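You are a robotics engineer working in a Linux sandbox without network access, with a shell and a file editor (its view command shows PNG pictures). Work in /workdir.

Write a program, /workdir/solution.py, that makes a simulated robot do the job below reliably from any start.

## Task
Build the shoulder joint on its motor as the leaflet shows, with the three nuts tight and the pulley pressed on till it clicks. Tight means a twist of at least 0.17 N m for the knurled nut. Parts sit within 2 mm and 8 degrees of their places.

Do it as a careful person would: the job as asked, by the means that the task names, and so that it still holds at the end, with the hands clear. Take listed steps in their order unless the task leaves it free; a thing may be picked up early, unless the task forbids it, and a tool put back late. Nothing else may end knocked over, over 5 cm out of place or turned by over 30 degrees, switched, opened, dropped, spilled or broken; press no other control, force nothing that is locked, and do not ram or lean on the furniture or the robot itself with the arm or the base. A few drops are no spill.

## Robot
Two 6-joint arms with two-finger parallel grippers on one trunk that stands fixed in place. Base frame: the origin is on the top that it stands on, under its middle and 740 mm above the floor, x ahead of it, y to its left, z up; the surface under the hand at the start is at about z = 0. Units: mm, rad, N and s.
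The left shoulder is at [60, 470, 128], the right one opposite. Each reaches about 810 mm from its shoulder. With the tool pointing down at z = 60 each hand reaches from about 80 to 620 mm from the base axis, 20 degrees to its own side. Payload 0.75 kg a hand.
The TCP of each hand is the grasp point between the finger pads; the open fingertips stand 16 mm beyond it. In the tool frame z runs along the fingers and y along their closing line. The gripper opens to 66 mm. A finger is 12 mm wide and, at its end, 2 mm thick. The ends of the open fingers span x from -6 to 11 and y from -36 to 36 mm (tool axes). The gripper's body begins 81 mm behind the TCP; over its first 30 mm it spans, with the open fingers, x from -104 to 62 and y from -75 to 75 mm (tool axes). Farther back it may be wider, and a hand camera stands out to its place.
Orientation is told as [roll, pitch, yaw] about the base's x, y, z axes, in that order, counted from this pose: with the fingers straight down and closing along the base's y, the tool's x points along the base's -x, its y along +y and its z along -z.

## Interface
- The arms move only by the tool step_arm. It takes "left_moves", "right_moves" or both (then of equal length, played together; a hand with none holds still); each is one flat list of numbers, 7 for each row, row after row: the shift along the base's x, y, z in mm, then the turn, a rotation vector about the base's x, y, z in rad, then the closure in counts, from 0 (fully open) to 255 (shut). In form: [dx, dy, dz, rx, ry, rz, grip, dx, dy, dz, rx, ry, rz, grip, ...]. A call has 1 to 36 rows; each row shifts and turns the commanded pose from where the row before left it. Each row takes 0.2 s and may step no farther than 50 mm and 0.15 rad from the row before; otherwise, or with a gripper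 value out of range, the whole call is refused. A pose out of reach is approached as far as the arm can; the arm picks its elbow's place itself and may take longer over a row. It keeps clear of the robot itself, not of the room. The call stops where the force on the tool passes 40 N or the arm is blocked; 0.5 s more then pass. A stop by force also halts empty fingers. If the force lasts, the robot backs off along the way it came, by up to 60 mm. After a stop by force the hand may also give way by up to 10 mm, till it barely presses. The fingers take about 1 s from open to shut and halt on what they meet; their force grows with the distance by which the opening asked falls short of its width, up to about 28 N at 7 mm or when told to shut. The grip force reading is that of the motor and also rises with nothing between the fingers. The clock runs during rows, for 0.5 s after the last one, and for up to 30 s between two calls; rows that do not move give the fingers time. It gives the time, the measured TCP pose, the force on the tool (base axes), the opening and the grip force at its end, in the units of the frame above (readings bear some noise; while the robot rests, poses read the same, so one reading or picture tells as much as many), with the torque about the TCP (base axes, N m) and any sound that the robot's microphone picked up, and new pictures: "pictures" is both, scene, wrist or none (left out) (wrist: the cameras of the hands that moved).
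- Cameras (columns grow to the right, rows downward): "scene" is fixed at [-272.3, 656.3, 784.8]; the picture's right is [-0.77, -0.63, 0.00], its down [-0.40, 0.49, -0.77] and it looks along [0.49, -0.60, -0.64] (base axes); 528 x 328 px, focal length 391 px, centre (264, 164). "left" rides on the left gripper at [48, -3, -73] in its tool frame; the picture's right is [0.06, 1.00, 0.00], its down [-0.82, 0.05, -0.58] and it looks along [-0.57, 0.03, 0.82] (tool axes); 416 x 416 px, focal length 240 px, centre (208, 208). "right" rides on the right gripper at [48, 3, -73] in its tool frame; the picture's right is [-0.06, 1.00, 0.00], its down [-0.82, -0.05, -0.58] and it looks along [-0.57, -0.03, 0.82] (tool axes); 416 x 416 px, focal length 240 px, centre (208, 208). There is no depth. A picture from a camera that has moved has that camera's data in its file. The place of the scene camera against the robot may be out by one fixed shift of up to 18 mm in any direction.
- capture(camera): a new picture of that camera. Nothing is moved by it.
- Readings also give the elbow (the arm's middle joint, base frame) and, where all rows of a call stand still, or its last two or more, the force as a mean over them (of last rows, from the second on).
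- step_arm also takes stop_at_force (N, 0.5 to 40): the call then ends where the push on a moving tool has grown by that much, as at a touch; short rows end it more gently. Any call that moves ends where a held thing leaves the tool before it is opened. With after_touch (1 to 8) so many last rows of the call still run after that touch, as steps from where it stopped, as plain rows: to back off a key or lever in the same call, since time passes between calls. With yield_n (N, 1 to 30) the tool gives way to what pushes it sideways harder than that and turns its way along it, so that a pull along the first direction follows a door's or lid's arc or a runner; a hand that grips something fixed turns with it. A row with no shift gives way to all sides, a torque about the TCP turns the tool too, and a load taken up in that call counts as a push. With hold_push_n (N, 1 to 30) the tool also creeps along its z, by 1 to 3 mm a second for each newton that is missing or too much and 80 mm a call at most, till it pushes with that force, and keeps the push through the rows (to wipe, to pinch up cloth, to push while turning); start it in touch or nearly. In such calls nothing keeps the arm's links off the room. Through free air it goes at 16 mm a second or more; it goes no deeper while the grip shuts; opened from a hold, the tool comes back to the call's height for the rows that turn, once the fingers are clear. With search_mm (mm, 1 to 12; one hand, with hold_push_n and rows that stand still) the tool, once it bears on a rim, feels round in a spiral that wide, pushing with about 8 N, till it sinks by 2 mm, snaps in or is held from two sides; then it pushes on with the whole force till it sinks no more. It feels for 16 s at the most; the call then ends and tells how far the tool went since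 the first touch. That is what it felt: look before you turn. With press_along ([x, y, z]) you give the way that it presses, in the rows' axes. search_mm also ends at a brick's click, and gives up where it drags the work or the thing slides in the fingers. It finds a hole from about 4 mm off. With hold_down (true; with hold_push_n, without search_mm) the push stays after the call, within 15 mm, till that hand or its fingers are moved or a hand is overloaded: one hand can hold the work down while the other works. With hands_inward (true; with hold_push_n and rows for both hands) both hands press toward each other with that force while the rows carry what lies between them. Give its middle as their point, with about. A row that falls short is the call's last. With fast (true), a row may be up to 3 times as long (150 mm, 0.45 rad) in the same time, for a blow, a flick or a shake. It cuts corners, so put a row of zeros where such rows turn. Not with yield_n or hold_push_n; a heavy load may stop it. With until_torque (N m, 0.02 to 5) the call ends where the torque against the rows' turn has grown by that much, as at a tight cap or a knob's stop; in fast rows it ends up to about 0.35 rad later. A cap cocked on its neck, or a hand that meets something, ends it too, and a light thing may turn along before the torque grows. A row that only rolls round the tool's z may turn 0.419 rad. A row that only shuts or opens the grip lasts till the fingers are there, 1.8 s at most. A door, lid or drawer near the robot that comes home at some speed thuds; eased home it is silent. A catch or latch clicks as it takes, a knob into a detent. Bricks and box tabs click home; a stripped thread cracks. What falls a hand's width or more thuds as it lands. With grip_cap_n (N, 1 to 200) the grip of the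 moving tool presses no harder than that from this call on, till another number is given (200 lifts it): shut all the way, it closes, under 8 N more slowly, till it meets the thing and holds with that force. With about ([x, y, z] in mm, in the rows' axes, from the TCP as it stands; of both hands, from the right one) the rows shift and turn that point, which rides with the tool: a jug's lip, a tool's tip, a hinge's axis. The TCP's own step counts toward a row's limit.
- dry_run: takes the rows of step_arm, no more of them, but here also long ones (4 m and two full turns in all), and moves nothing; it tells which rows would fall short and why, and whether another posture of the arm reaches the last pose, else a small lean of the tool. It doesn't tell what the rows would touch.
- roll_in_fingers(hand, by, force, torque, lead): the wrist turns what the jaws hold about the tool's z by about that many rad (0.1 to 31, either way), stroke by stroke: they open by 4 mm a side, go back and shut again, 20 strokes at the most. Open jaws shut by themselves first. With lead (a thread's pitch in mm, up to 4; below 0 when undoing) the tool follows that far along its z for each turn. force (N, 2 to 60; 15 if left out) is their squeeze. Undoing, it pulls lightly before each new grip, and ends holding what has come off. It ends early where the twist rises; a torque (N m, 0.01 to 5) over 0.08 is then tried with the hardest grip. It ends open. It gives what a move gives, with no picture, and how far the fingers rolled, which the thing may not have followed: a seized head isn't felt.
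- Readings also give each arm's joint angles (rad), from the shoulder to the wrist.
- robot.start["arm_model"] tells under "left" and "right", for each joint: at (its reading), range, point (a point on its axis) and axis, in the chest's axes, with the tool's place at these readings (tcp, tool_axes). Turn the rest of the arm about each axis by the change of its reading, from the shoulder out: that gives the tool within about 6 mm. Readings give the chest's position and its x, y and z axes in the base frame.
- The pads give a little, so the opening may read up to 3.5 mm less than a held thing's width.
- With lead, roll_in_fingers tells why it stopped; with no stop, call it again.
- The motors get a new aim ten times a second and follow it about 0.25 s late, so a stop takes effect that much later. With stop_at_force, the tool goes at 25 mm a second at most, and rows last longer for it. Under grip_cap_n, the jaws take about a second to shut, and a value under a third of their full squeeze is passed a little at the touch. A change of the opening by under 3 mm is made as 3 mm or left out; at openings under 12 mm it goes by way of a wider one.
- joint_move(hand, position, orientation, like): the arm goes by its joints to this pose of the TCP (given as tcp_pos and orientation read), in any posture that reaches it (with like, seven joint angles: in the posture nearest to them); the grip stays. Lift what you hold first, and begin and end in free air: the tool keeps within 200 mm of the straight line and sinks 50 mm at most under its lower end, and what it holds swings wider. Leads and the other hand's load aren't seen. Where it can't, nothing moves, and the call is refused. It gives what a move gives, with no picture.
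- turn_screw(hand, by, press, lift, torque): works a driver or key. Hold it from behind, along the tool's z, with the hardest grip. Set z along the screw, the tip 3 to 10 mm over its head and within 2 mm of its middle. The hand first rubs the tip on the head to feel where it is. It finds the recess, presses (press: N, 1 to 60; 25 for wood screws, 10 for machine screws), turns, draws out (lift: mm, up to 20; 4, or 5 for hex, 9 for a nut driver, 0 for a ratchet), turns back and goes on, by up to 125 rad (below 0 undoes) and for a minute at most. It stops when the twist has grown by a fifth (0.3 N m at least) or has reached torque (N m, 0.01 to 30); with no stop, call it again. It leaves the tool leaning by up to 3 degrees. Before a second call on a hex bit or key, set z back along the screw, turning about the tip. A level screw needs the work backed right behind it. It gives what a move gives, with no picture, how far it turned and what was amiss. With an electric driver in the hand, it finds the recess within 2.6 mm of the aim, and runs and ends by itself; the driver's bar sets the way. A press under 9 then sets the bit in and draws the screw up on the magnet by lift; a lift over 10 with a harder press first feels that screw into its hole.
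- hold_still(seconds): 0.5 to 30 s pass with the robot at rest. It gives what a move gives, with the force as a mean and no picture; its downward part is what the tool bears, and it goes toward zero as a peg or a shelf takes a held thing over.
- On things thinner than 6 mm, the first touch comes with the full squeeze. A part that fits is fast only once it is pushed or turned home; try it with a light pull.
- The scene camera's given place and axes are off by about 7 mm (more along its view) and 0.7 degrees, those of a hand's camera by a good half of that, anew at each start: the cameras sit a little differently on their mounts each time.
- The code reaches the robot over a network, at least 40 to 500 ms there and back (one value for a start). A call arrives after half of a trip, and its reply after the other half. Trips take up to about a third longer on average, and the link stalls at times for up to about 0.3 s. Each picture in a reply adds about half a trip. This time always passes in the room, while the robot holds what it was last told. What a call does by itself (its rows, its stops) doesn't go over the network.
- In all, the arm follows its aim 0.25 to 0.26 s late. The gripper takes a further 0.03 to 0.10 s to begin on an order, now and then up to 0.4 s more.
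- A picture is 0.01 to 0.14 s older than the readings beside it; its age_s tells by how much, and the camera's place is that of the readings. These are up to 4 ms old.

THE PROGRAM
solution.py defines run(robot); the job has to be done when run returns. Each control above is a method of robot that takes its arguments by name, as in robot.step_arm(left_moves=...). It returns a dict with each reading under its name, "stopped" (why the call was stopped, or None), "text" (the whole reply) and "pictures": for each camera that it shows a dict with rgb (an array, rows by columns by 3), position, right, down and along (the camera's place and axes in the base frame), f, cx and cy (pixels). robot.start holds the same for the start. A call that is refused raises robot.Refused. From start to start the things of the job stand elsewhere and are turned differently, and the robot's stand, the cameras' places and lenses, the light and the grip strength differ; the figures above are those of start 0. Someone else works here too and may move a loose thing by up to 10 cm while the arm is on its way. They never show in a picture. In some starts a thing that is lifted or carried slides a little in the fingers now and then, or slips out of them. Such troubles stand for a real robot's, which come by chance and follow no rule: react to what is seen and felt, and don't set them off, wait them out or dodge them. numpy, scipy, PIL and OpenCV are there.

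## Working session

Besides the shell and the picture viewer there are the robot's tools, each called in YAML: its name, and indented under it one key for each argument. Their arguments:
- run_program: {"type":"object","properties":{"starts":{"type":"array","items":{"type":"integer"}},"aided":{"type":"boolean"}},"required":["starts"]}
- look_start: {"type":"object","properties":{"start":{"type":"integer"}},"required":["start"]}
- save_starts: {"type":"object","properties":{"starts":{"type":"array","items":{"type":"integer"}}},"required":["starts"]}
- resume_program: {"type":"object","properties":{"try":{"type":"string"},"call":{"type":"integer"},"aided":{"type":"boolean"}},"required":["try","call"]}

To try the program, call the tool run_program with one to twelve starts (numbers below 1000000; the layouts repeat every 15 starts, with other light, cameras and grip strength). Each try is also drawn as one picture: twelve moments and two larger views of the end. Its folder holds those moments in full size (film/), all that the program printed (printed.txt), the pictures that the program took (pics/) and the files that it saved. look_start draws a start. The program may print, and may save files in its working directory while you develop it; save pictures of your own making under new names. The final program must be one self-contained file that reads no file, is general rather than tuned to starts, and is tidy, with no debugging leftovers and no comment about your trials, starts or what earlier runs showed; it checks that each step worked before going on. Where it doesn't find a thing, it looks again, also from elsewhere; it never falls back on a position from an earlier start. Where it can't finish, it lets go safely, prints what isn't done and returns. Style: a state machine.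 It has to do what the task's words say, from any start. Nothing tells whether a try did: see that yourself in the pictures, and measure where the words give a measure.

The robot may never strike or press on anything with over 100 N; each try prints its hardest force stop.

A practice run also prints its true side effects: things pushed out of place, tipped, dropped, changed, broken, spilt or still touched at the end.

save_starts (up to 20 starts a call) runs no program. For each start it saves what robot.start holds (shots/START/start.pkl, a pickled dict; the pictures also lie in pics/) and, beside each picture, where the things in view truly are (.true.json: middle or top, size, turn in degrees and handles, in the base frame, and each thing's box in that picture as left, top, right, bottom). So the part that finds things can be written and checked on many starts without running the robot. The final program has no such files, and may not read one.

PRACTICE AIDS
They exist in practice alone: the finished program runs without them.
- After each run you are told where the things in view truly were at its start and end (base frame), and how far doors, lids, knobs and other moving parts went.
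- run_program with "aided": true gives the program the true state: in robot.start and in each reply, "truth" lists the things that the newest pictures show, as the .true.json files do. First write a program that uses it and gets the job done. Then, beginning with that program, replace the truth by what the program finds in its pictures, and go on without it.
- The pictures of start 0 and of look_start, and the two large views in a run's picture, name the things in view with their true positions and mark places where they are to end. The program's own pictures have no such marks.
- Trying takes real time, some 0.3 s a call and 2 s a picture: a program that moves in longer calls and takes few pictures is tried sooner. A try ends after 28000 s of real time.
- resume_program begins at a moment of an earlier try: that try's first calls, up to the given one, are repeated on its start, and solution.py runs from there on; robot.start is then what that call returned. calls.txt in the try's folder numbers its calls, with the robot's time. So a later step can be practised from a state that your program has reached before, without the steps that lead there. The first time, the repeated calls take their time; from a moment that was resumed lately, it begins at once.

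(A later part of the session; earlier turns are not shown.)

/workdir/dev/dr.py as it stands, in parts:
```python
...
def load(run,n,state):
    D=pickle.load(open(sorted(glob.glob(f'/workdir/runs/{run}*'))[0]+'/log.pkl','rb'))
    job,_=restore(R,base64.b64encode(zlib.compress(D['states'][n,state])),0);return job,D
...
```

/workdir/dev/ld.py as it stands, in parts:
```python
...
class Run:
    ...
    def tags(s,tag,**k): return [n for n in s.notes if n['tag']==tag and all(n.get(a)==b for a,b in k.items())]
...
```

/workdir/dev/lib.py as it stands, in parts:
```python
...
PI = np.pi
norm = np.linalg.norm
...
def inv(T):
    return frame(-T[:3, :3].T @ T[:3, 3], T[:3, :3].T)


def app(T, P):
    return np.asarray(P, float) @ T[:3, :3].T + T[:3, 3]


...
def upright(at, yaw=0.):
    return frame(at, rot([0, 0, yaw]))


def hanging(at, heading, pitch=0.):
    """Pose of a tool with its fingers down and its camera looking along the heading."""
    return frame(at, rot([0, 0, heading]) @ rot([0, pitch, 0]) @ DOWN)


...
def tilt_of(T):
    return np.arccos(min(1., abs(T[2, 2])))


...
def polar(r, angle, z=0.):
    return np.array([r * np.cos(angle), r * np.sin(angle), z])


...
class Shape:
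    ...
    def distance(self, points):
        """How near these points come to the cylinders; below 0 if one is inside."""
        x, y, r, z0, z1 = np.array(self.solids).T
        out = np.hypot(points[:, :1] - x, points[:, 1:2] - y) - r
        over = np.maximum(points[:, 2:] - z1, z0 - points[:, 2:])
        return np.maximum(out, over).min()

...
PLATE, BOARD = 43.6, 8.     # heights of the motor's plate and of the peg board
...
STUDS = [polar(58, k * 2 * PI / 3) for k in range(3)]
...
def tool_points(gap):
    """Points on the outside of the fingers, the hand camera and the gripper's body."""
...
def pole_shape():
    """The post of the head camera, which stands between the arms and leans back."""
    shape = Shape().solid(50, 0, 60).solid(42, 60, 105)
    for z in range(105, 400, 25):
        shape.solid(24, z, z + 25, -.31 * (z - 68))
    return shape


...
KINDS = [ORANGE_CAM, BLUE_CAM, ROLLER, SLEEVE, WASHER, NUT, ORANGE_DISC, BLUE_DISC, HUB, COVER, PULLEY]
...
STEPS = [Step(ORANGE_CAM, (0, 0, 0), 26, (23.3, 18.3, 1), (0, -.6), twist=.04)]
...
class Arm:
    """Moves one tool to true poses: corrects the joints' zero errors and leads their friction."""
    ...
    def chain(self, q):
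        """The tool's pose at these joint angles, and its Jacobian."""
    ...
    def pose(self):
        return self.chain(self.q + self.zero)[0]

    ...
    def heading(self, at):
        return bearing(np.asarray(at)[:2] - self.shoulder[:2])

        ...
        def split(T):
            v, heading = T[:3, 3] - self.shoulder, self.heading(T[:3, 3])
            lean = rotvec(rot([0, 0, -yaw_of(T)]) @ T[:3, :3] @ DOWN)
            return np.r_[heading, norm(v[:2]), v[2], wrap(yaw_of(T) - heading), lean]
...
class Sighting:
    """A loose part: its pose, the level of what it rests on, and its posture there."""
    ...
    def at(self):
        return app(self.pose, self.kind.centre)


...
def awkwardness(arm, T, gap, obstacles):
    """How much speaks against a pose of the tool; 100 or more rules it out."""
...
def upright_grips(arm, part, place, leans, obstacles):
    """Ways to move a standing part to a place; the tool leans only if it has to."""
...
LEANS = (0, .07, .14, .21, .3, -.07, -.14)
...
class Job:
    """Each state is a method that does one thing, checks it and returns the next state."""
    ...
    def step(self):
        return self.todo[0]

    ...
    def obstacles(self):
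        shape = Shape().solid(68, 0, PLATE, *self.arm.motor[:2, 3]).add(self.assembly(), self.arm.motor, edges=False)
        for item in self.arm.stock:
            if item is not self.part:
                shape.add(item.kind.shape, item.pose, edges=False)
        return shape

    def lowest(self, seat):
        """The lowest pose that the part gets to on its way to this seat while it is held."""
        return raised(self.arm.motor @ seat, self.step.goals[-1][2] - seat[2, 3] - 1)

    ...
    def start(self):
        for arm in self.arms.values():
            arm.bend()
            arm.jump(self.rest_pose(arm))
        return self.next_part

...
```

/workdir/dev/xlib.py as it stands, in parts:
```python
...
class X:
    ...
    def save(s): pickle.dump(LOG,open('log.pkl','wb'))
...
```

```bash
cd /workdir/dev; python3 - <<'E'
import pickle,glob,numpy as np
for d in sorted(glob.glob('/workdir/runs/0*_start3')+glob.glob('/workdir/runs/0*_start9')+glob.glob('/workdir/runs/0*_start18')+glob.glob('/workdir/runs/0*_start24')+glob.glob('/workdir/runs/024_start6')):
    try: L=pickle.load(open(d+'/log.pkl','rb'))['log']
    except Exception: print(d,'-'); continue
    print(d[14:])
    for l in L[:4]:
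        if 'left_tcp_pos' in l['reply']: print('   ',l['name'],str(l['args'])[:90],l['reply']['left_tcp_pos'],l['reply']['left_joint angles'],l['reply']['stopped'])
E
cat > t6.py <<'E'
from ld import *
import os
class R: pass
def arms():
    r=R(); r.start=pickle.load(open('/workdir/shots/0/start.pkl','rb')); return Arm(r,'left'),Arm(r,'right')
L,Rt=arms()
pole=pole_shape()
for k in range(15):
    t=json.load(open(glob.glob(f'/workdir/shots/{k}/pics/*scene.true.json')[0])); t=t if isinstance(t,list) else t.get('things',t)
    m=[x for x in t if 'motor' in x['name']][0]
    c=m.get('centre') or m.get('middle'); yaw=np.radians([v for a,v in m.items() if 'turn' in a or a=='yaw'][0])+PI/2
    M=upright((c[0],c[1],PLATE),yaw)
    for s in STUDS:
        pass
    ps=[app(M,s) for s in [polar(58,-PI/2+j*2*PI/3) for j in range(3)]]
    p=min(ps,key=lambda p:norm(p[:2])); at=np.r_[p[:2],97]
    print(k,p[:2].round(),'clear',' '.join('%d'%pole.distance(app(hanging(at,L.heading(at)+roll),tool_points(35))) for roll in np.arange(-24,25,2)/10))
E
python3 t6.py
```

```text
018_start9
    joint_move {'hand': 'left', 'position': [250.0, 300.0, 220.0], 'orientation': [0.0, 0.0, -0.73], 'lik [249.4, 297.9, 215.5] [0.738, -0.326, 0.0, 1.951, -0.002, 1.538, 0.009] None
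    joint_move {'hand': 'right', 'position': [250.0, -300.0, 220.0], 'orientation': [0.0, 0.0, 0.73], 'li [249.4, 298.4, 215.4] [0.737, -0.328, 0.0, 1.951, -0.002, 1.538, 0.005] None
    step_arm {'right_moves': [0.0, 0.0, 0.0, 0.0, 0.0, 0.0, 194.23076923076923]} [249.2, 298.4, 215.3] [0.737, -0.328, 0.0, 1.953, -0.002, 1.538, 0.005] None
    step_arm {'right_moves': [0.0, 0.0, 0.0, 0.0, 0.0, 0.0, 194.23076923076923], 'pictures': 'wrist'} [249.2, 298.6, 215.2] [0.737, -0.328, 0.0, 1.953, -0.002, 1.538, 0.005] None
019_start9
    joint_move {'hand': 'left', 'position': [250.0, 300.0, 220.0], 'orientation': [0.0, 0.0, -0.73], 'lik [249.7, 298.5, 216.0] [0.737, -0.326, 0.0, 1.95, -0.002, 1.538, 0.009] None
    joint_move {'hand': 'right', 'position': [250.0, -300.0, 220.0], 'orientation': [0.0, 0.0, 0.73], 'li [249.5, 298.8, 215.8] [0.735, -0.328, 0.0, 1.951, -0.002, 1.538, 0.007] None
    step_arm {'right_moves': [0.0, 0.0, 0.0, 0.0, 0.0, 0.0, 194.23076923076923]} [249.5, 298.9, 215.7] [0.735, -0.328, 0.0, 1.953, -0.002, 1.538, 0.007] None
    step_arm {'right_moves': [0.0, 0.0, 0.0, 0.0, 0.0, 0.0, 194.23076923076923], 'pictures': 'wrist'} [249.4, 299.0, 215.6] [0.735, -0.328, 0.0, 1.953, -0.002, 1.538, 0.007] None
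024_start3
    joint_move {'hand': 'left', 'position': [250.0, 300.0, 220.0], 'orientation': [0.0, 0.0, -0.73], 'lik [425.0, 123.9, 281.7] [0.757, 0.838, 0.0, 0.021, 0.003, 2.217, 0.075] None
    joint_move {'hand': 'right', 'position': [250.0, -300.0, 220.0], 'orientation': [0.0, 0.0, 0.73], 'li [425.1, 124.0, 281.7] [0.757, 0.836, 0.0, 0.021, 0.003, 2.217, 0.075] None
    step_arm {'left_moves': [0.0, 0.0, 0.0, 0.0, 0.0, 0.0, 194.23076923076923]} [425.3, 124.2, 281.7] [0.757, 0.836, 0.0, 0.023, 0.003, 2.217, 0.075] stopped in row 1 (left hand): the arm was blocked; the commanded pose is now the measured one
    step_arm {'left_moves': [-1.5, 1.4, 8.1, -0.02178077241357333, -0.022499532329732556, -8.8205847399 [424.6, 124.6, 294.6] [0.757, 0.792, 0.0, 0.061, 0.003, 2.185, 0.075] None
024_start6
    joint_move {'hand': 'left', 'position': [250.0, 300.0, 220.0], 'orientation': [0.0, 0.0, -0.73], 'lik [250.0, 298.6, 215.6] [0.733, -0.325, 0.0, 1.95, 0.002, 1.539, 0.005] None
    joint_move {'hand': 'right', 'position': [250.0, -300.0, 220.0], 'orientation': [0.0, 0.0, 0.73], 'li [249.8, 299.0, 215.1] [0.733, -0.325, 0.0, 1.951, 0.0, 1.538, 0.005] None
    step_arm {'left_moves': [0.0, 0.0, 0.0, 0.0, 0.0, 0.0, 194.23076923076923]} [249.8, 299.3, 215.3] [0.733, -0.326, 0.0, 1.953, 0.0, 1.538, 0.005] None
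    step_arm {'left_moves': [0.0, 0.0, 0.0, 0.0, 0.0, 0.0, 194.23076923076923], 'pictures': 'wrist'} [249.8, 299.4, 215.2] [0.733, -0.326, 0.0, 1.953, 0.0, 1.538, 0.005] None
027_start18
    joint_move {'hand': 'left', 'position': [250.0, 300.0, 220.0], 'orientation': [0.0, 0.0, -0.73], 'lik [249.6, 297.9, 215.9] [0.738, -0.325, 0.0, 1.948, -0.002, 1.539, 0.007] None
    joint_move {'hand': 'right', 'position': [250.0, -300.0, 220.0], 'orientation': [0.0, 0.0, 0.73], 'li [249.5, 298.2, 215.7] [0.738, -0.325, 0.0, 1.95, -0.002, 1.539, 0.007] None
    step_arm {'left_moves': [0.0, 0.0, 0.0, 0.0, 0.0, 0.0, 194.23076923076923, 0.0, 0.0, 0.0, 0.0, 0.0, [249.7, 298.6, 215.5] [0.737, -0.326, 0.0, 1.951, -0.003, 1.539, 0.003] None
    step_arm {'left_moves': [0.0, 0.0, 0.0, 0.0, 0.0, 0.0, 101.92307692307692, 0.0, 0.0, 0.0, 0.0, 0.0, [249.5, 298.6, 215.4] [0.735, -0.326, 0.0, 1.951, 0.0, 1.539, 0.0] None
027_start24
    joint_move {'hand': 'left', 'position': [250.0, 300.0, 220.0], 'orientation': [0.0, 0.0, -0.73], 'lik [251.8, 300.1, 215.4] [0.726, -0.33, 0.0, 1.953, -0.002, 1.531, 0.0] None
    joint_move {'hand': 'right', 'position': [250.0, -300.0, 220.0], 'orientation': [0.0, 0.0, 0.73], 'li [251.7, 300.2, 215.3] [0.728, -0.33, 0.0, 1.955, -0.003, 1.531, 0.0] None
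    step_arm {'left_moves': [0.0, 0.0, 0.0, 0.0, 0.0, 0.0, 194.23076923076923, 0.0, 0.0, 0.0, 0.0, 0.0, [250.4, 300.6, 215.7] [0.728, -0.33, 0.0, 1.955, 0.0, 1.538, 0.0] None
    step_arm {'left_moves': [0.0, 0.0, 0.0, 0.0, 0.0, 0.0, 101.92307692307692, 0.0, 0.0, 0.0, 0.0, 0.0, [250.6, 301.0, 215.7] [0.728, -0.33, 0.0, 1.955, -0.002, 1.538, 0.0] None
028_start18
    joint_move {'hand': 'left', 'position': [250.0, 300.0, 220.0], 'orientation': [0.0, 0.0, -0.73], 'lik [249.6, 297.9, 215.9] [0.738, -0.325, 0.0, 1.948, -0.002, 1.539, 0.007] None
    joint_move {'hand': 'right', 'position': [250.0, -300.0, 220.0], 'orientation': [0.0, 0.0, 0.73], 'li [249.5, 298.2, 215.7] [0.738, -0.325, 0.0, 1.95, -0.002, 1.539, 0.007] None
    step_arm {'left_moves': [0.0, 0.0, 0.0, 0.0, 0.0, 0.0, 194.23076923076923, 0.0, 0.0, 0.0, 0.0, 0.0, [249.7, 298.6, 215.5] [0.737, -0.326, 0.0, 1.951, -0.003, 1.539, 0.003] None
    step_arm {'left_moves': [0.0, 0.0, 0.0, 0.0, 0.0, 0.0, 101.92307692307692, 0.0, 0.0, 0.0, 0.0, 0.0, [249.5, 298.6, 215.4] [0.735, -0.326, 0.0, 1.951, 0.0, 1.539, 0.0] None
029_start3
    step_arm {'left_moves': [-11.103612061716614, 16.634596453863896, 0.0, 0.0, 0.0, 0.0, 0, -11.103612 [348.2, 37.5, 216.7] [0.983, 0.967, 0.0, 0.016, 0.003, 2.213, 0.976] None
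    joint_move {'hand': 'left', 'position': [250.0, 300.0, 220.0], 'orientation': [0.0, 0.0, -0.73], 'lik [429.0, 121.7, 267.1] [0.754, 0.866, 0.0, 0.021, 0.007, 2.217, 0.072] None
    step_arm {'left_moves': [-1.3, 1.4, 8.2, -0.022226279651885297, -0.02497135341287603, 0.00039282539 [429.1, 122.0, 267.3] [0.754, 0.866, 0.0, 0.021, 0.005, 2.217, 0.07] stopped in row 11 (left hand): the arm was blocked; the commanded pose is now the measured one
0 [121.   9.] clear 34 25 15 13 15 11 23 29 34 29 28 33 35 29 28 33 38 46 46 46 46 45 46 39 34
1 [117.  -7.] clear 27 21 7 10 10 10 25 29 29 23 27 30 28 23 26 32 38 43 41 42 41 43 38 31 26
2 [153.  18.] clear 57 50 37 38 38 35 46 53 56 52 52 58 58 52 52 59 58 56 56 56 56 56 56 60 57
3 [92. 45.] clear 14 19 18 8 -3 0 0 0 10 18 22 14 15 20 20 15 15 19 23 26 29 31 31 28 27
4 [90. 35.] clear 11 17 12 1 -6 -4 -6 0 8 16 15 9 14 16 14 9 14 17 20 23 26 28 27 23 23
5 [119.  30.] clear 33 33 25 12 15 14 14 25 34 35 29 30 35 34 29 30 35 41 46 46 48 47 47 46 40
6 [123.   1.] clear 34 25 14 15 15 14 25 34 34 29 31 36 35 30 31 36 42 46 47 48 47 48 45 39 34
7 [135.  40.] clear 46 46 34 28 31 31 28 37 49 46 46 46 46 46 46 46 46 52 56 56 56 56 56 56 51
8 [124.  67.] clear 44 46 46 31 26 29 28 27 36 48 46 45 46 46 47 45 45 46 51 56 56 56 56 56 56
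9 [143.  -6.] clear 49 32 32 32 32 32 46 48 46 46 47 48 47 46 47 52 56 56 56 56 56 56 56 49 46
10 [103.  37.] clear 23 24 21 7 6 7 5 9 22 25 23 22 23 23 23 22 23 29 31 34 33 34 32 35 31
11 [150.  84.] clear 69 73 67 55 49 53 50 51 59 72 73 68 70 73 73 68 70 73 73 68 65 67 66 66 71
12 [162.  46.] clear 70 65 53 49 52 49 50 59 71 69 66 68 73 70 66 68 73 70 64 62 64 62 63 69 73
13 [180.  38.] clear 73 72 60 59 61 58 66 73 73 72 73 73 73 73 73 73 73 73 74 79 79 74 73 73 73
14 [129.  16.] clear 43 34 24 21 23 19 25 36 43 38 36 41 43 38 36 41 46 48 49 54 55 50 48 46 43
```

```bash
cd /workdir/dev; cat > snap.py <<'E'
from ld import *
import os
class R: pass
def _rich(v):
    t,x=v
    if t=='G': o=Sighting.__new__(Sighting); o.__dict__.update({a:_rich(b) for a,b in x.items()}); return o
    if t=='T': return {_rich(y) for y in x}
    return KINDS[x] if t=='K' else STEPS[x] if t=='S' else [_rich(y) for y in x] if t=='L' else x
def states(r): return pickle.load(open(r.dir+'/log.pkl','rb'))['states']
def job_at(st,key):
    d=pickle.loads(st[key]); job=Job.__new__(Job); job.__dict__.update({a:_rich(b) for a,b in d['job'].items()}); job.arms={}
    for h,m in d['arms'].items():
        a=job.arms[h]=Arm.__new__(Arm); a.__dict__.update({k:_rich(b) for k,b in m.items()})
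        if job.part is not None: a.stock=[job.part if s.kind is job.part.kind and np.allclose(s.pose,job.part.pose) else s for s in a.stock]
    job.arm=job.arms.get(d['hand']); return job
E
cat > t7.py <<'E'
from snap import *
for d in sorted(glob.glob('/workdir/runs/030*')):
    r=Run(os.path.basename(d)); st=states(r); k=min(k for k in st if k[1]=='find_pins'); job=job_at(st,k); arm=job.arm; part=job.part; ob=job.obstacles()
    c=[awkwardness(arm,hanging(part.pose[:3,3]+polar(-62,t,62),t),66,ob) for t in np.arange(24)*PI/12]
    o=upright_grips(arm,part,job.lowest(job.step.seat),LEANS,ob)
    print(d[-2:],part.at[:2].round(),'views',sorted(int(min(x,999)) for x in c)[:6],'grips',sorted((int(x[0]),round(tilt_of(x[1]@inv(x[2])),2)) for x in o)[:2],[(round(x['score'],2),round(x['margin'],2)) for x in r.tags('pins')])
E
python3 t7.py | sed 's/np.float64//g'
```

```text
30 [ -13. -253.] views [12, 14, 15, 16, 18, 18] grips [(0, (0.0)), (0, (0.0))] [(0.69, 0.18)]
31 [   5. -318.] views [47, 50, 132, 134, 139, 142] grips [(28, (0.14)), (29, (0.14))] [(0.48, 0.15)]
32 [  11. -254.] views [14, 16, 17, 19, 20, 21] grips [(0, (0.0)), (0, (0.0))] [(0.76, 0.29)]
33 [   5. -219.] views [6, 7, 8, 9, 10, 12] grips [(0, (0.0)), (0, (0.0))] [(0.72, 0.35)]
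34 [ 107. -335.] views [152, 152, 154, 166, 199, 286] grips [(42, (0.21)), (42, (0.21))] []
35 [ 197. -381.] views [35, 43, 46, 51, 81, 138] grips [(0, (0.0)), (0, (0.0))] [(0.62, 0.16)]
37 [   7. -275.] views [21, 21, 25, 25, 27, 28] grips [(0, (0.0)), (0, (0.0))] [(0.75, 0.24)]
38 [ 170. -343.] views [34, 37, 42, 46, 50, 131] grips [(17, (0.07)), (17, (0.07))] [(0.74, 0.32)]
40 [ 103. -336.] views [174, 177, 196, 210, 244, 434] grips [(60, (0.3)), (61, (0.3))] []
41 [ 131. -315.] views [41, 47, 49, 130, 132, 132] grips [(40, (0.14)), (41, (0.14))] [(0.72, 0.17)]
42 [ 111. -319.] views [135, 137, 139, 143, 146, 150] grips [(32, (0.14)), (33, (0.14))] []
43 [ 228. -386.] views [16, 23, 24, 26, 26, 30] grips [(0, (0.0)), (0, (0.0))] [(0.47, 0.1), (0.47, 0.22)]
```

```bash
cd /workdir/dev; python3 - <<'E'
from ld import *
L=pickle.load(open('/workdir/runs/024_start3/log.pkl','rb'))['log']
for l in L[2:14]:
    if 'left_tcp_pos' in l['reply']:
        m=np.array(l['args'].get('left_moves',[0]*7)).reshape(-1,7)
        print(l['n'],l['name'],len(m),m.sum(0)[:6],l['reply']['left_tcp_pos'],l['reply']['left_orientation'],l['reply']['left_joint angles'],str(l['reply']['stopped'])[:60])
print(len(L))
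class R: pass
r=R(); r.start=pickle.load(open('/workdir/shots/3/start.pkl','rb')); a=Arm(r,'left')
for e in (.02,.1,.19,.25,.3,.35,.4,.5,.7):
    q=a.q.copy(); q[2]=e; print(e,norm(app(a.chain(q)[0],a.wrist)-a.shoulder))
print(a.pivots, a.q, a.elbow)
E
cat ../runs/024_start3/printed.txt | head -5
```

```text
3 step_arm 1 [0. 0. 0. 0. 0. 0.] [425.3, 124.2, 281.7] [-0.007, -0.068, -0.683] [0.757, 0.836, 0.0, 0.023, 0.003, 2.217, 0.075] stopped in row 1 (left hand): the arm was blocked; the comma
4 step_arm 13 [-176.3   178.3   -62.5     0.04    0.03   -0.04] [424.6, 124.6, 294.6] [-0.011, -0.103, -0.682] [0.757, 0.792, 0.0, 0.061, 0.003, 2.185, 0.075] None
4
0.02 603.489878850652
0.1 605.136284189799
0.19 605.8313604199127
0.25 605.613348475683
0.3 605.0153602803441
0.35 604.0392931513929
0.4 602.6857572737515
0.5 598.8498993606441
0.7 586.7015227917301
[[ 60.  470.   80. ]
 [ 60.  470.  128. ]
 [211.1 243.9 268. ]
 [309.6  96.4 360.5]
 [358.8  22.7 406.7]
 [355.8  26.9 302.1]] [0.98 0.9  0.19 0.   2.1  0.98] [210.79 243.75 268.1 ]
next_part: the left arm stopped short (stopped in row 1 (left hand): the arm was blocked; the commanded pose is now the measured one)
recover: a pose is out of reach
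recover: a pose is out of reach
recover: a pose is out of reach
recover: a pose is out of reach
```

```bash
cd /workdir/dev; cat > t8.py <<'E'
from snap import *
import collections,re
rows=collections.defaultdict(list)
for d in sorted(glob.glob('/workdir/runs/02[478]*')+glob.glob('/workdir/runs/030*')):
    lines=open(d+'/trace.txt').read().split('\n'); kind=''; nm=d[14:17]+d[23:]
    for i,l in enumerate(lines):
        m=re.match(r'\d+ [A-Z_]+ (.*) t=',l)
        if m: kind=m.group(1)
        m=re.match(r'\s+(\d+) (refit|held|check|motor|pins|relocate) score=([\d.]+)',l)
        if m: rows[m.group(2),kind if m.group(2)!='motor' else ''].append((float(m.group(3)),nm+':'+m.group(1)+('' if 'paint=False' not in l else 'P')+('T' if 'TROUBLE' in lines[i+1] else '')))
for k,v in sorted(rows.items()):
    best={}
    for s,n in sorted(v):
        best.setdefault((n.split(':')[0],n[-1]=='T'),(s,n))
    print(k[0],k[1],'med %.2f'%np.median([s for s,_ in v]),' '.join('%d@%s'%(100*s,n) for s,n in sorted(best.values())[:(12 if k[0]=='motor' else 4)]))
E
python3 t8.py; grep -h "stock items" ../runs/030_start31/trace.txt | cut -c1-600 | sed 's/, 0.0)/)/g'
```

```text
check blue cam med 0.79 64@03031:202 66@03040:200 67@0241:271 67@03035:206
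check blue disc med 0.89 73@03035:220 78@02413:291 78@03031:219 83@03030:225
check cover med 0.71 47@03032:365 56@03035:311 60@03043:300 64@03031:341
check hub med 0.79 64@03041:257 66@03043:230 70@03035:240 74@03030:242
check nut med 0.67 36@03031:406 46@03035:358T 47@03032:504 48@03035:507
check orange cam med 0.82 64@03031:36 70@03032:38 71@03035:35 72@0241:44
check orange disc med 0.90 13@02812:277T 15@02812:275 78@03035:172 78@03043:158
check pulley med 0.77 63@03043:522 73@03041:520 75@02724:573 77@03038:508
check roller med 0.65 31@03031:123 42@0281:65 47@02719:47 47@02819:145
check sleeve med 0.78 54@03032:245 55@03031:269 56@0241:355 61@03035:257
check washer med 0.94 91@03031:187 93@0241:252 93@02724:185 93@03032:172
held blue cam med 0.78 56@03031:195 60@03040:187 63@03032:181 66@03035:194
held blue disc med 0.82 68@03043:202 70@03035:213 74@03031:214 75@03041:220
held cover med 0.66 33@03041:320 36@0241:414 45@03032:321 55@03035:300
held hub med 0.66 46@03035:229 52@03043:220 56@03031:231 57@03030:232
held nut med 0.70 38@03031:500 45@03032:512 48@0241:572 50@0245:571
held orange cam med 0.80 61@03031:26 63@03032:25 64@02812:34 70@02719:23
held orange disc med 0.81 66@03035:146 69@03043:149 70@03031:165 72@03040:155
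held pulley med 0.75 65@03041:509 67@03030:523 68@03043:513 72@0241:831
held roller med 0.78 44@03031:93 53@0241:115 53@03035:87 55@02719:87
held sleeve med 0.78 52@03031:291 60@03032:275 61@0241:363 61@03035:278
held washer med 0.70 51@03031:180 53@0241:241 53@02819:167 56@0281:155
motor  med 0.67 18@03035:355T 37@03031:490T 37@03032:520T 40@03031:319 41@03032:513 42@03035:294 45@0241:407 45@0245:415 49@02819:34 49@03040:171 50@02719:35 51@0281:36
pins hub med 0.69 47@03043:212 48@03031:222 60@02414:322 61@0241:300
refit blue cam med 0.81 55@03031:190 60@03035:191 60@03041:199 62@0245:265
refit blue disc med 0.90 74@03035:210 74@03043:201 80@03031:205 81@03041:217
refit cover med 0.73 4@02724:311PT 51@03032:345 55@03035:298 56@03043:286
refit hub med 0.69 47@03043:218 51@03035:226 56@03030:231 59@03041:237
refit nut med 0.64 26@0245:694T 38@0245:692 41@03035:441 42@03031:409
refit orange cam med 0.83 2@03040:20PT 5@02726:20PT 5@03034:19PT 5@03041:20PT
refit orange disc med 0.92 5@02717:150PT 75@03035:143 76@03043:147 84@03031:162
refit pulley med 0.72 57@03043:509 68@03030:520 68@03041:505 71@0241:822
refit roller med 0.73 44@03031:107 45@03040:66 51@02719:117 51@02819:130
refit sleeve med 0.72 23@02717:267T 50@03031:306 53@02414:392 53@03032:226
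refit washer med 0.87 76@0241:238 77@03031:177 77@03040:168 78@0281:153
relocate nut med 0.47 45@03031:498 45@03032:540 59@03035:357
  19 stock items=[('washer', 130, 155, 0.93), ('nut', 224, 278, 0.74), ('roller', 111, 312, 0.73), ('roller', 52, 273, 0.72), ('roller', 42, 224, 0.72), ('roller', 62, 322, 0.71), ('roller', 32, 175, 0.71), ('nut', 348, 181, 0.7), ('orange cam', 286, 103, 0.67), ('blue cam', 288, 170, 0.65), ('roller', 101, 263, 0.65), ('nut', 303, 235, 0.64)]
  160 stock items=[('hub', 5, -317, 0.75), ('orange disc', 16, -145, 0.73), ('blue disc', 125, -263, 0.73), ('pulley', 204, -361, 0.73), ('cover', 264, -189, 0.69)]
  248 stock items=[('nut', 223, 278, 0.74), ('nut', 348, 181, 0.67), ('nut', 303, 236, 0.63), ('sleeve', 160, 307, 0.63)]
  275 stock items=[('nut', 224, 278, 0.74), ('nut', 348, 181, 0.64), ('nut', 303, 236, 0.64)]
  283 stock items=[('nut', 349, 181, 0.75), ('sleeve', 79, 168, 0.72), ('sleeve', 89, 217, 0.72), ('nut', 303, 236, 0.65), ('nut', 224, 278, 0.62)]
```

```bash
cd /workdir/runs; grep -A22 -m1 "SET_DOWN" 029_start8/trace.txt | cut -c1-260; grep -h "examine\|relay" 029_start0/trace.txt 029_start1/trace.txt 029_start10/trace.txt | cut -c1-200 | head -24; grep -h "says" 030*/trace.txt | sed 's/^ *[0-9]* //' | cut -c1-110 | sed 's/[0-9]\+/N/g' | sort | uniq -c | sort -rn | head
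```

```text
105 SET_DOWN orange cam t=397.1
  106 held score=0.90 cnt=92 d=[0.61 -0.02 -0.16 -0.29 -0.19 0.17] gap=17.80
109 CHOOSE orange cam t=412.6
109 EXAMINE orange cam t=412.6
  110 examine seen=[(290, 334, 9, 0.85, 0, 1.6), (288, 336, 17, 0.67, 8.0, 1.6)]
110 PLAN_GRIP orange cam t=419.9
  110 TROUBLE why=the orange cam cannot go to its seat from where it is
110 RECOVER orange cam t=419.9
111 PLAN_RELAY orange cam t=422.6
  113 choose kind=orange cam cost=149.36 at=[290.57 334.69 9.63] roll=-1.53 lean=0.67
  113 relay at=[250.00 175.00 0.00] ok=True
113 APPROACH orange cam t=426.0
  114 refit score=0.74 cnt=175 d=[0.00 0.06 -0.17 -0.24 -0.01 -0.00] z=12.13 paint=True
114 TAKE orange cam t=433.3
  115 refit score=0.63 cnt=172 d=[-0.01 0.15 0.06 -0.77 0.00 0.00] z=12.14 paint=True
  117 take off=[0.60 -0.71 -0.00]
  118 held score=0.64 cnt=102 d=[-0.29 0.05 0.27 0.45 -0.29 0.00] gap=17.80
118 CARRY orange cam t=442.7
118 SET_DOWN orange cam t=442.7
  119 held score=0.60 cnt=103 d=[0.08 0.18 -0.08 0.13 0.28 -0.02] gap=17.80
    120 step_arm says: left hand out of reach, approached as far as the arm can: row 1 (row 1: the arm can't take that pose from this posture; short by 9.0 mm and 0.017 rad)
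  120 TROUBLE why=the left arm stopped short (out of reach)
120 RECOVER orange cam t=451.5
  36 examine seen=[(269, 246, 9, 0.76, 0, 0.0)]
  64 examine seen=[(163, 100, 4, 0.75, 0, 0.0), (163, 100, 4, 0.91, 0, 3.1), (162, 101, 12, 0.47, 8.0, 3.1)]
  67 relay at=[230.00 135.00 0.00] ok=True
  83 examine seen=[(228, 133, 9, 0.58, 0, 1.6), (227, 134, 17, 0.45, 8.0, 1.6)]
  89 relay at=[190.00 315.00 0.00] ok=False
  90 examine seen=[(228, 133, 9, 0.6, 0, 1.6), (228, 134, 17, 0.49, 8.0, 1.6)]
  96 relay at=[190.00 315.00 0.00] ok=False
  115 examine seen=[(481, -54, 17, 0.41, 8.0, 1.6)]
  117 relay at=[230.00 -275.00 0.00] ok=False
  38 examine seen=[(221, 264, 9, 0.44, 0, 0.0)]
  64 examine seen=[(81, 164, 14, 0.43, 0, 0.0), (81, 166, 22, 0.56, 8.0, 0.0)]
  118 examine seen=[(284, 89, 9, 0.55, 0, 1.6), (284, 92, 17, 0.41, 8.0, 1.6)]
  120 relay at=[290.00 335.00 0.00] ok=False
  139 examine seen=[(14, -145, 4, 0.56, 0, 0.0), (14, -145, 4, 0.6, 0, 3.1)]
  141 relay at=[130.00 -155.00 0.00] ok=False
  143 examine seen=[]
  153 examine seen=[]
  38 examine seen=[(280, 265, 9, 0.69, 0, 0.0)]
  65 examine seen=[]
  73 examine seen=[]
  81 examine seen=[]
  89 examine seen=[]
  97 examine seen=[]
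  105 examine seen=[(229, 37, 9, 0.63, 0, 1.6)]
      5 step_arm says: stopped in row N (left hand): the held thing left the tool; the commanded pose is now the meas
      4 step_arm says: heard: snap
      3 step_arm says: the right upper arm leant on something, up to N N
      1 step_arm says: stopped in row N (left hand): the held thing left the tool; the commanded pose is now the measu
```

```bash
cd /workdir/runs; grep -B3 -H "leant" 030*/trace.txt 02[789]*/trace.txt | cut -c1-170 | head -50; grep -B3 -A12 "320 held" 030_start41/trace.txt | cut -c1-120; grep -h -i "lean\|ram\|hardest" 030*/printed.txt | head
```

```text
030_start38/trace.txt-202 PLAN_GRIP hub t=527.5
030_start38/trace.txt-  203 choose kind=hub cost=17.44 at=[169.36 -342.99 21.14] roll=0.01 lean=0.07
030_start38/trace.txt-203 APPROACH hub t=527.5
030_start38/trace.txt:    204 step_arm says: the right upper arm leant on something, up to 6 N
030_start38/trace.txt-  204 refit score=0.71 cnt=452 d=[0.53 0.09 0.18 0.00 0.01 0.00] z=-0.69 paint=True
030_start38/trace.txt-204 TAKE hub t=536.8
030_start38/trace.txt:    205 step_arm says: the right upper arm leant on something, up to 7 N
--
030_start38/trace.txt-  207 take off=[0.16 -0.05 0.91]
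030_start38/trace.txt-  208 held score=0.69 cnt=316 d=[-0.02 -0.00 -0.32 0.15 0.20 -0.00] gap=20.50
030_start38/trace.txt-208 CARRY hub t=544.8
030_start38/trace.txt:    209 step_arm says: the right upper arm leant on something, up to 8 N
317 TAKE cover t=854.6
  318 refit score=0.59 cnt=748 d=[-0.19 0.31 -0.20 0.05 0.03 -0.00] z=-0.69 paint=True
  319 take off=[0.33 -0.49 0.14]
  320 held score=0.33 cnt=665 d=[0.13 -0.07 -0.09 0.08 -0.34 -2.28] gap=33.50
320 CARRY cover t=862.5
  321 held score=0.64 cnt=653 d=[-0.04 -0.02 -0.04 -0.09 0.34 -1.59] gap=33.50
  321 motor score=0.69 cnt=535 d=[-0.06 -0.09 0.03 0.22 0.01 -0.41]
321 ALIGN cover t=867.0
  322 held score=0.63 cnt=655 d=[-0.02 0.02 0.04 -0.02 0.04 0.01] gap=33.50
  322 motor score=0.70 cnt=488 d=[0.08 0.08 -0.14 0.31 -0.05 -0.46]
  322 room planned=5.88 room=5.78
  325 hover off=[-0.23 -0.01 1.42]
325 INSERT cover t=873.2
  326 sink off=[-0.33 0.40 0.12] z=44.62 Fz=2.00
  327 sink off=[-0.70 0.52 1.83] z=40.53 Fz=7.00
  328 sink off=[-0.45 0.32 -2.64] z=36.06 Fz=2.60
```

```bash
cd /workdir/dev; python3 - <<'E'
from snap import *
for d in sorted(glob.glob('/workdir/runs/030*')+glob.glob('/workdir/runs/027*')+glob.glob('/workdir/runs/024*')):
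    L=pickle.load(open(d+'/log.pkl','rb'))['log']
    e=sorted((l['reply']['right_elbow'][1],l['n'],l['reply']['right_elbow'],l['reply']['right_joint angles'][:4]) for l in L if 'right_elbow' in l['reply'] and l['n']>3)
    print(d[14:],[(x[1],x[2]) for x in e[:2]],[(l['n'],l['reply']['right_elbow'],l['reply']['right_joint angles'][:4]) for l in L if 'leant' in l['reply']['text']])
r=Run('030_start38')
for l in r.log:
    if 199<=l['n']<=210 and 'right_elbow' in l['reply']: print(l['n'],l['reply']['right_elbow'],l['reply']['right_tcp_pos'],l['reply']['right_joint angles'])
E
python3 - <<'E'
from PIL import Image
import glob
ims=[Image.open(glob.glob(f'/workdir/shots/{k}/pics/*scene.png')[0]).convert('RGB') for k in (8,4,10,12)]
W=Image.new('RGB',(1056,656))
for i,im in enumerate(ims): W.paste(im,(528*(i%2),328*(i//2)))
W.save('/workdir/tmp/m.png')
E
```

```text
024_start0 [(197, [47.0, -519.0, 430.0]), (310, [90.9, -515.0, 428.9])] []
024_start1 [(190, [47.0, -517.0, 430.0]), (302, [77.9, -516.0, 430.1])] []
024_start10 [(211, [47.1, -516.2, 430.1]), (402, [25.8, -499.8, 431.1])] []
024_start12 [(29, [28.0, -498.1, 430.9]), (30, [28.0, -498.1, 430.9])] []
024_start13 [(196, [47.0, -516.9, 429.8]), (268, [59.0, -516.1, 429.7])] []
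024_start14 [(303, [53.1, -515.0, 430.0]), (324, [74.1, -514.1, 430.0])] []
024_start3 [(4, [29.9, -497.0, 431.2])] []
024_start5 [(314, [-12.1, -515.0, 422.2]), (315, [-12.1, -515.0, 422.2])] []
024_start6 [(341, [62.9, -515.1, 430.9]), (325, [50.0, -514.0, 431.1])] []
024_start8 [(71, [28.1, -499.1, 431.0]), (72, [28.1, -499.1, 431.0])] []
027_start17 [(145, [69.9, -516.0, 430.1]), (155, [42.0, -516.0, 430.0])] []
027_start18 [(153, [41.8, -517.2, 429.9]), (152, [71.1, -517.0, 429.8])] []
027_start19 [(145, [41.9, -518.0, 430.0]), (144, [69.9, -513.9, 430.0])] []
027_start23 [(125, [72.0, -516.0, 430.0]), (126, [43.0, -515.0, 430.0])] []
027_start24 [(316, [43.1, -515.8, 429.8]), (145, [43.0, -515.0, 429.8])] []
027_start26 [(9, [28.9, -498.2, 431.0]), (10, [28.9, -498.2, 431.0])] []
030_start30 [(522, [38.0, -515.9, 430.2]), (150, [41.9, -514.9, 430.0])] []
030_start31 [(157, [71.0, -515.0, 429.9]), (221, [78.1, -514.0, 430.1])] []
030_start32 [(139, [41.8, -517.0, 430.0]), (138, [71.0, -514.9, 430.1])] []
030_start33 [(196, [42.9, -516.0, 430.1]), (208, [80.1, -515.1, 429.9])] []
030_start34 [(258, [43.1, -514.2, 430.0]), (246, [41.9, -514.1, 430.0])] []
030_start35 [(138, [69.0, -513.1, 431.1]), (225, [-8.0, -513.0, 423.0])] []
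030_start37 [(152, [41.9, -517.0, 430.1]), (151, [71.1, -514.1, 429.8])] []
030_start38 [(139, [43.0, -514.0, 430.0]), (208, [22.0, -513.9, 428.1])] [(204, [23.0, -513.8, 427.8], [0.867, -0.386, 0.0, 2.452]), (205, [28.9, -505.0, 430.1], [0.853, -0.349, 0.0, 2.59]), (209, [122.0, -222.1, 295.9], [1.328, 0.794, 0.0, 0.642])]
030_start40 [(228, [43.1, -516.1, 429.9]), (222, [42.0, -515.9, 429.9])] []
030_start41 [(152, [42.0, -516.8, 429.9]), (239, [38.0, -516.0, 430.0])] []
030_start42 [(139, [72.0, -516.1, 429.9]), (210, [71.0, -516.0, 430.0])] []
030_start43 [(202, [58.9, -516.1, 430.1]), (142, [41.9, -515.1, 430.1])] []
199 [122.1, -210.1, 276.9] [186.7, 51.6, 120.5] [1.335, 0.866, 0.0, 0.567, -0.009, 1.847, 1.744]
201 [-8.1, -513.0, 423.0] [232.5, -362.5, 136.9] [0.562, -0.464, 0.0, 2.327, -0.005, 1.295, -1.895]
202 [10.0, -499.1, 427.9] [222.6, -377.3, 63.1] [0.527, -0.386, 0.0, 2.541, -0.009, 1.011, -2.068]
204 [23.0, -513.8, 427.8] [171.5, -341.5, 89.7] [0.867, -0.386, 0.0, 2.452, -0.01, 1.258, 0.014]
205 [28.9, -505.0, 430.1] [172.4, -343.7, 45.0] [0.853, -0.349, 0.0, 2.59, -0.01, 0.998, -0.003]
206 [28.9, -505.0, 430.1] [170.5, -343.4, 45.1] [0.855, -0.349, 0.0, 2.592, -0.002, 1.002, 0.0]
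207 [28.0, -506.1, 430.1] [171.7, -343.0, 45.9] [0.855, -0.354, 0.0, 2.592, -0.005, 0.998, 0.0]
208 [22.0, -513.9, 428.1] [172.1, -343.6, 90.7] [0.857, -0.386, 0.0, 2.447, -0.009, 1.271, 0.002]
209 [122.0, -222.1, 295.9] [183.5, 52.4, 136.6] [1.328, 0.794, 0.0, 0.642, 0.03, 1.787, 0.562]
210 [122.0, -224.9, 299.9] [185.2, 51.3, 114.5] [1.325, 0.778, 0.0, 0.749, 0.03, 1.698, 0.553]
```

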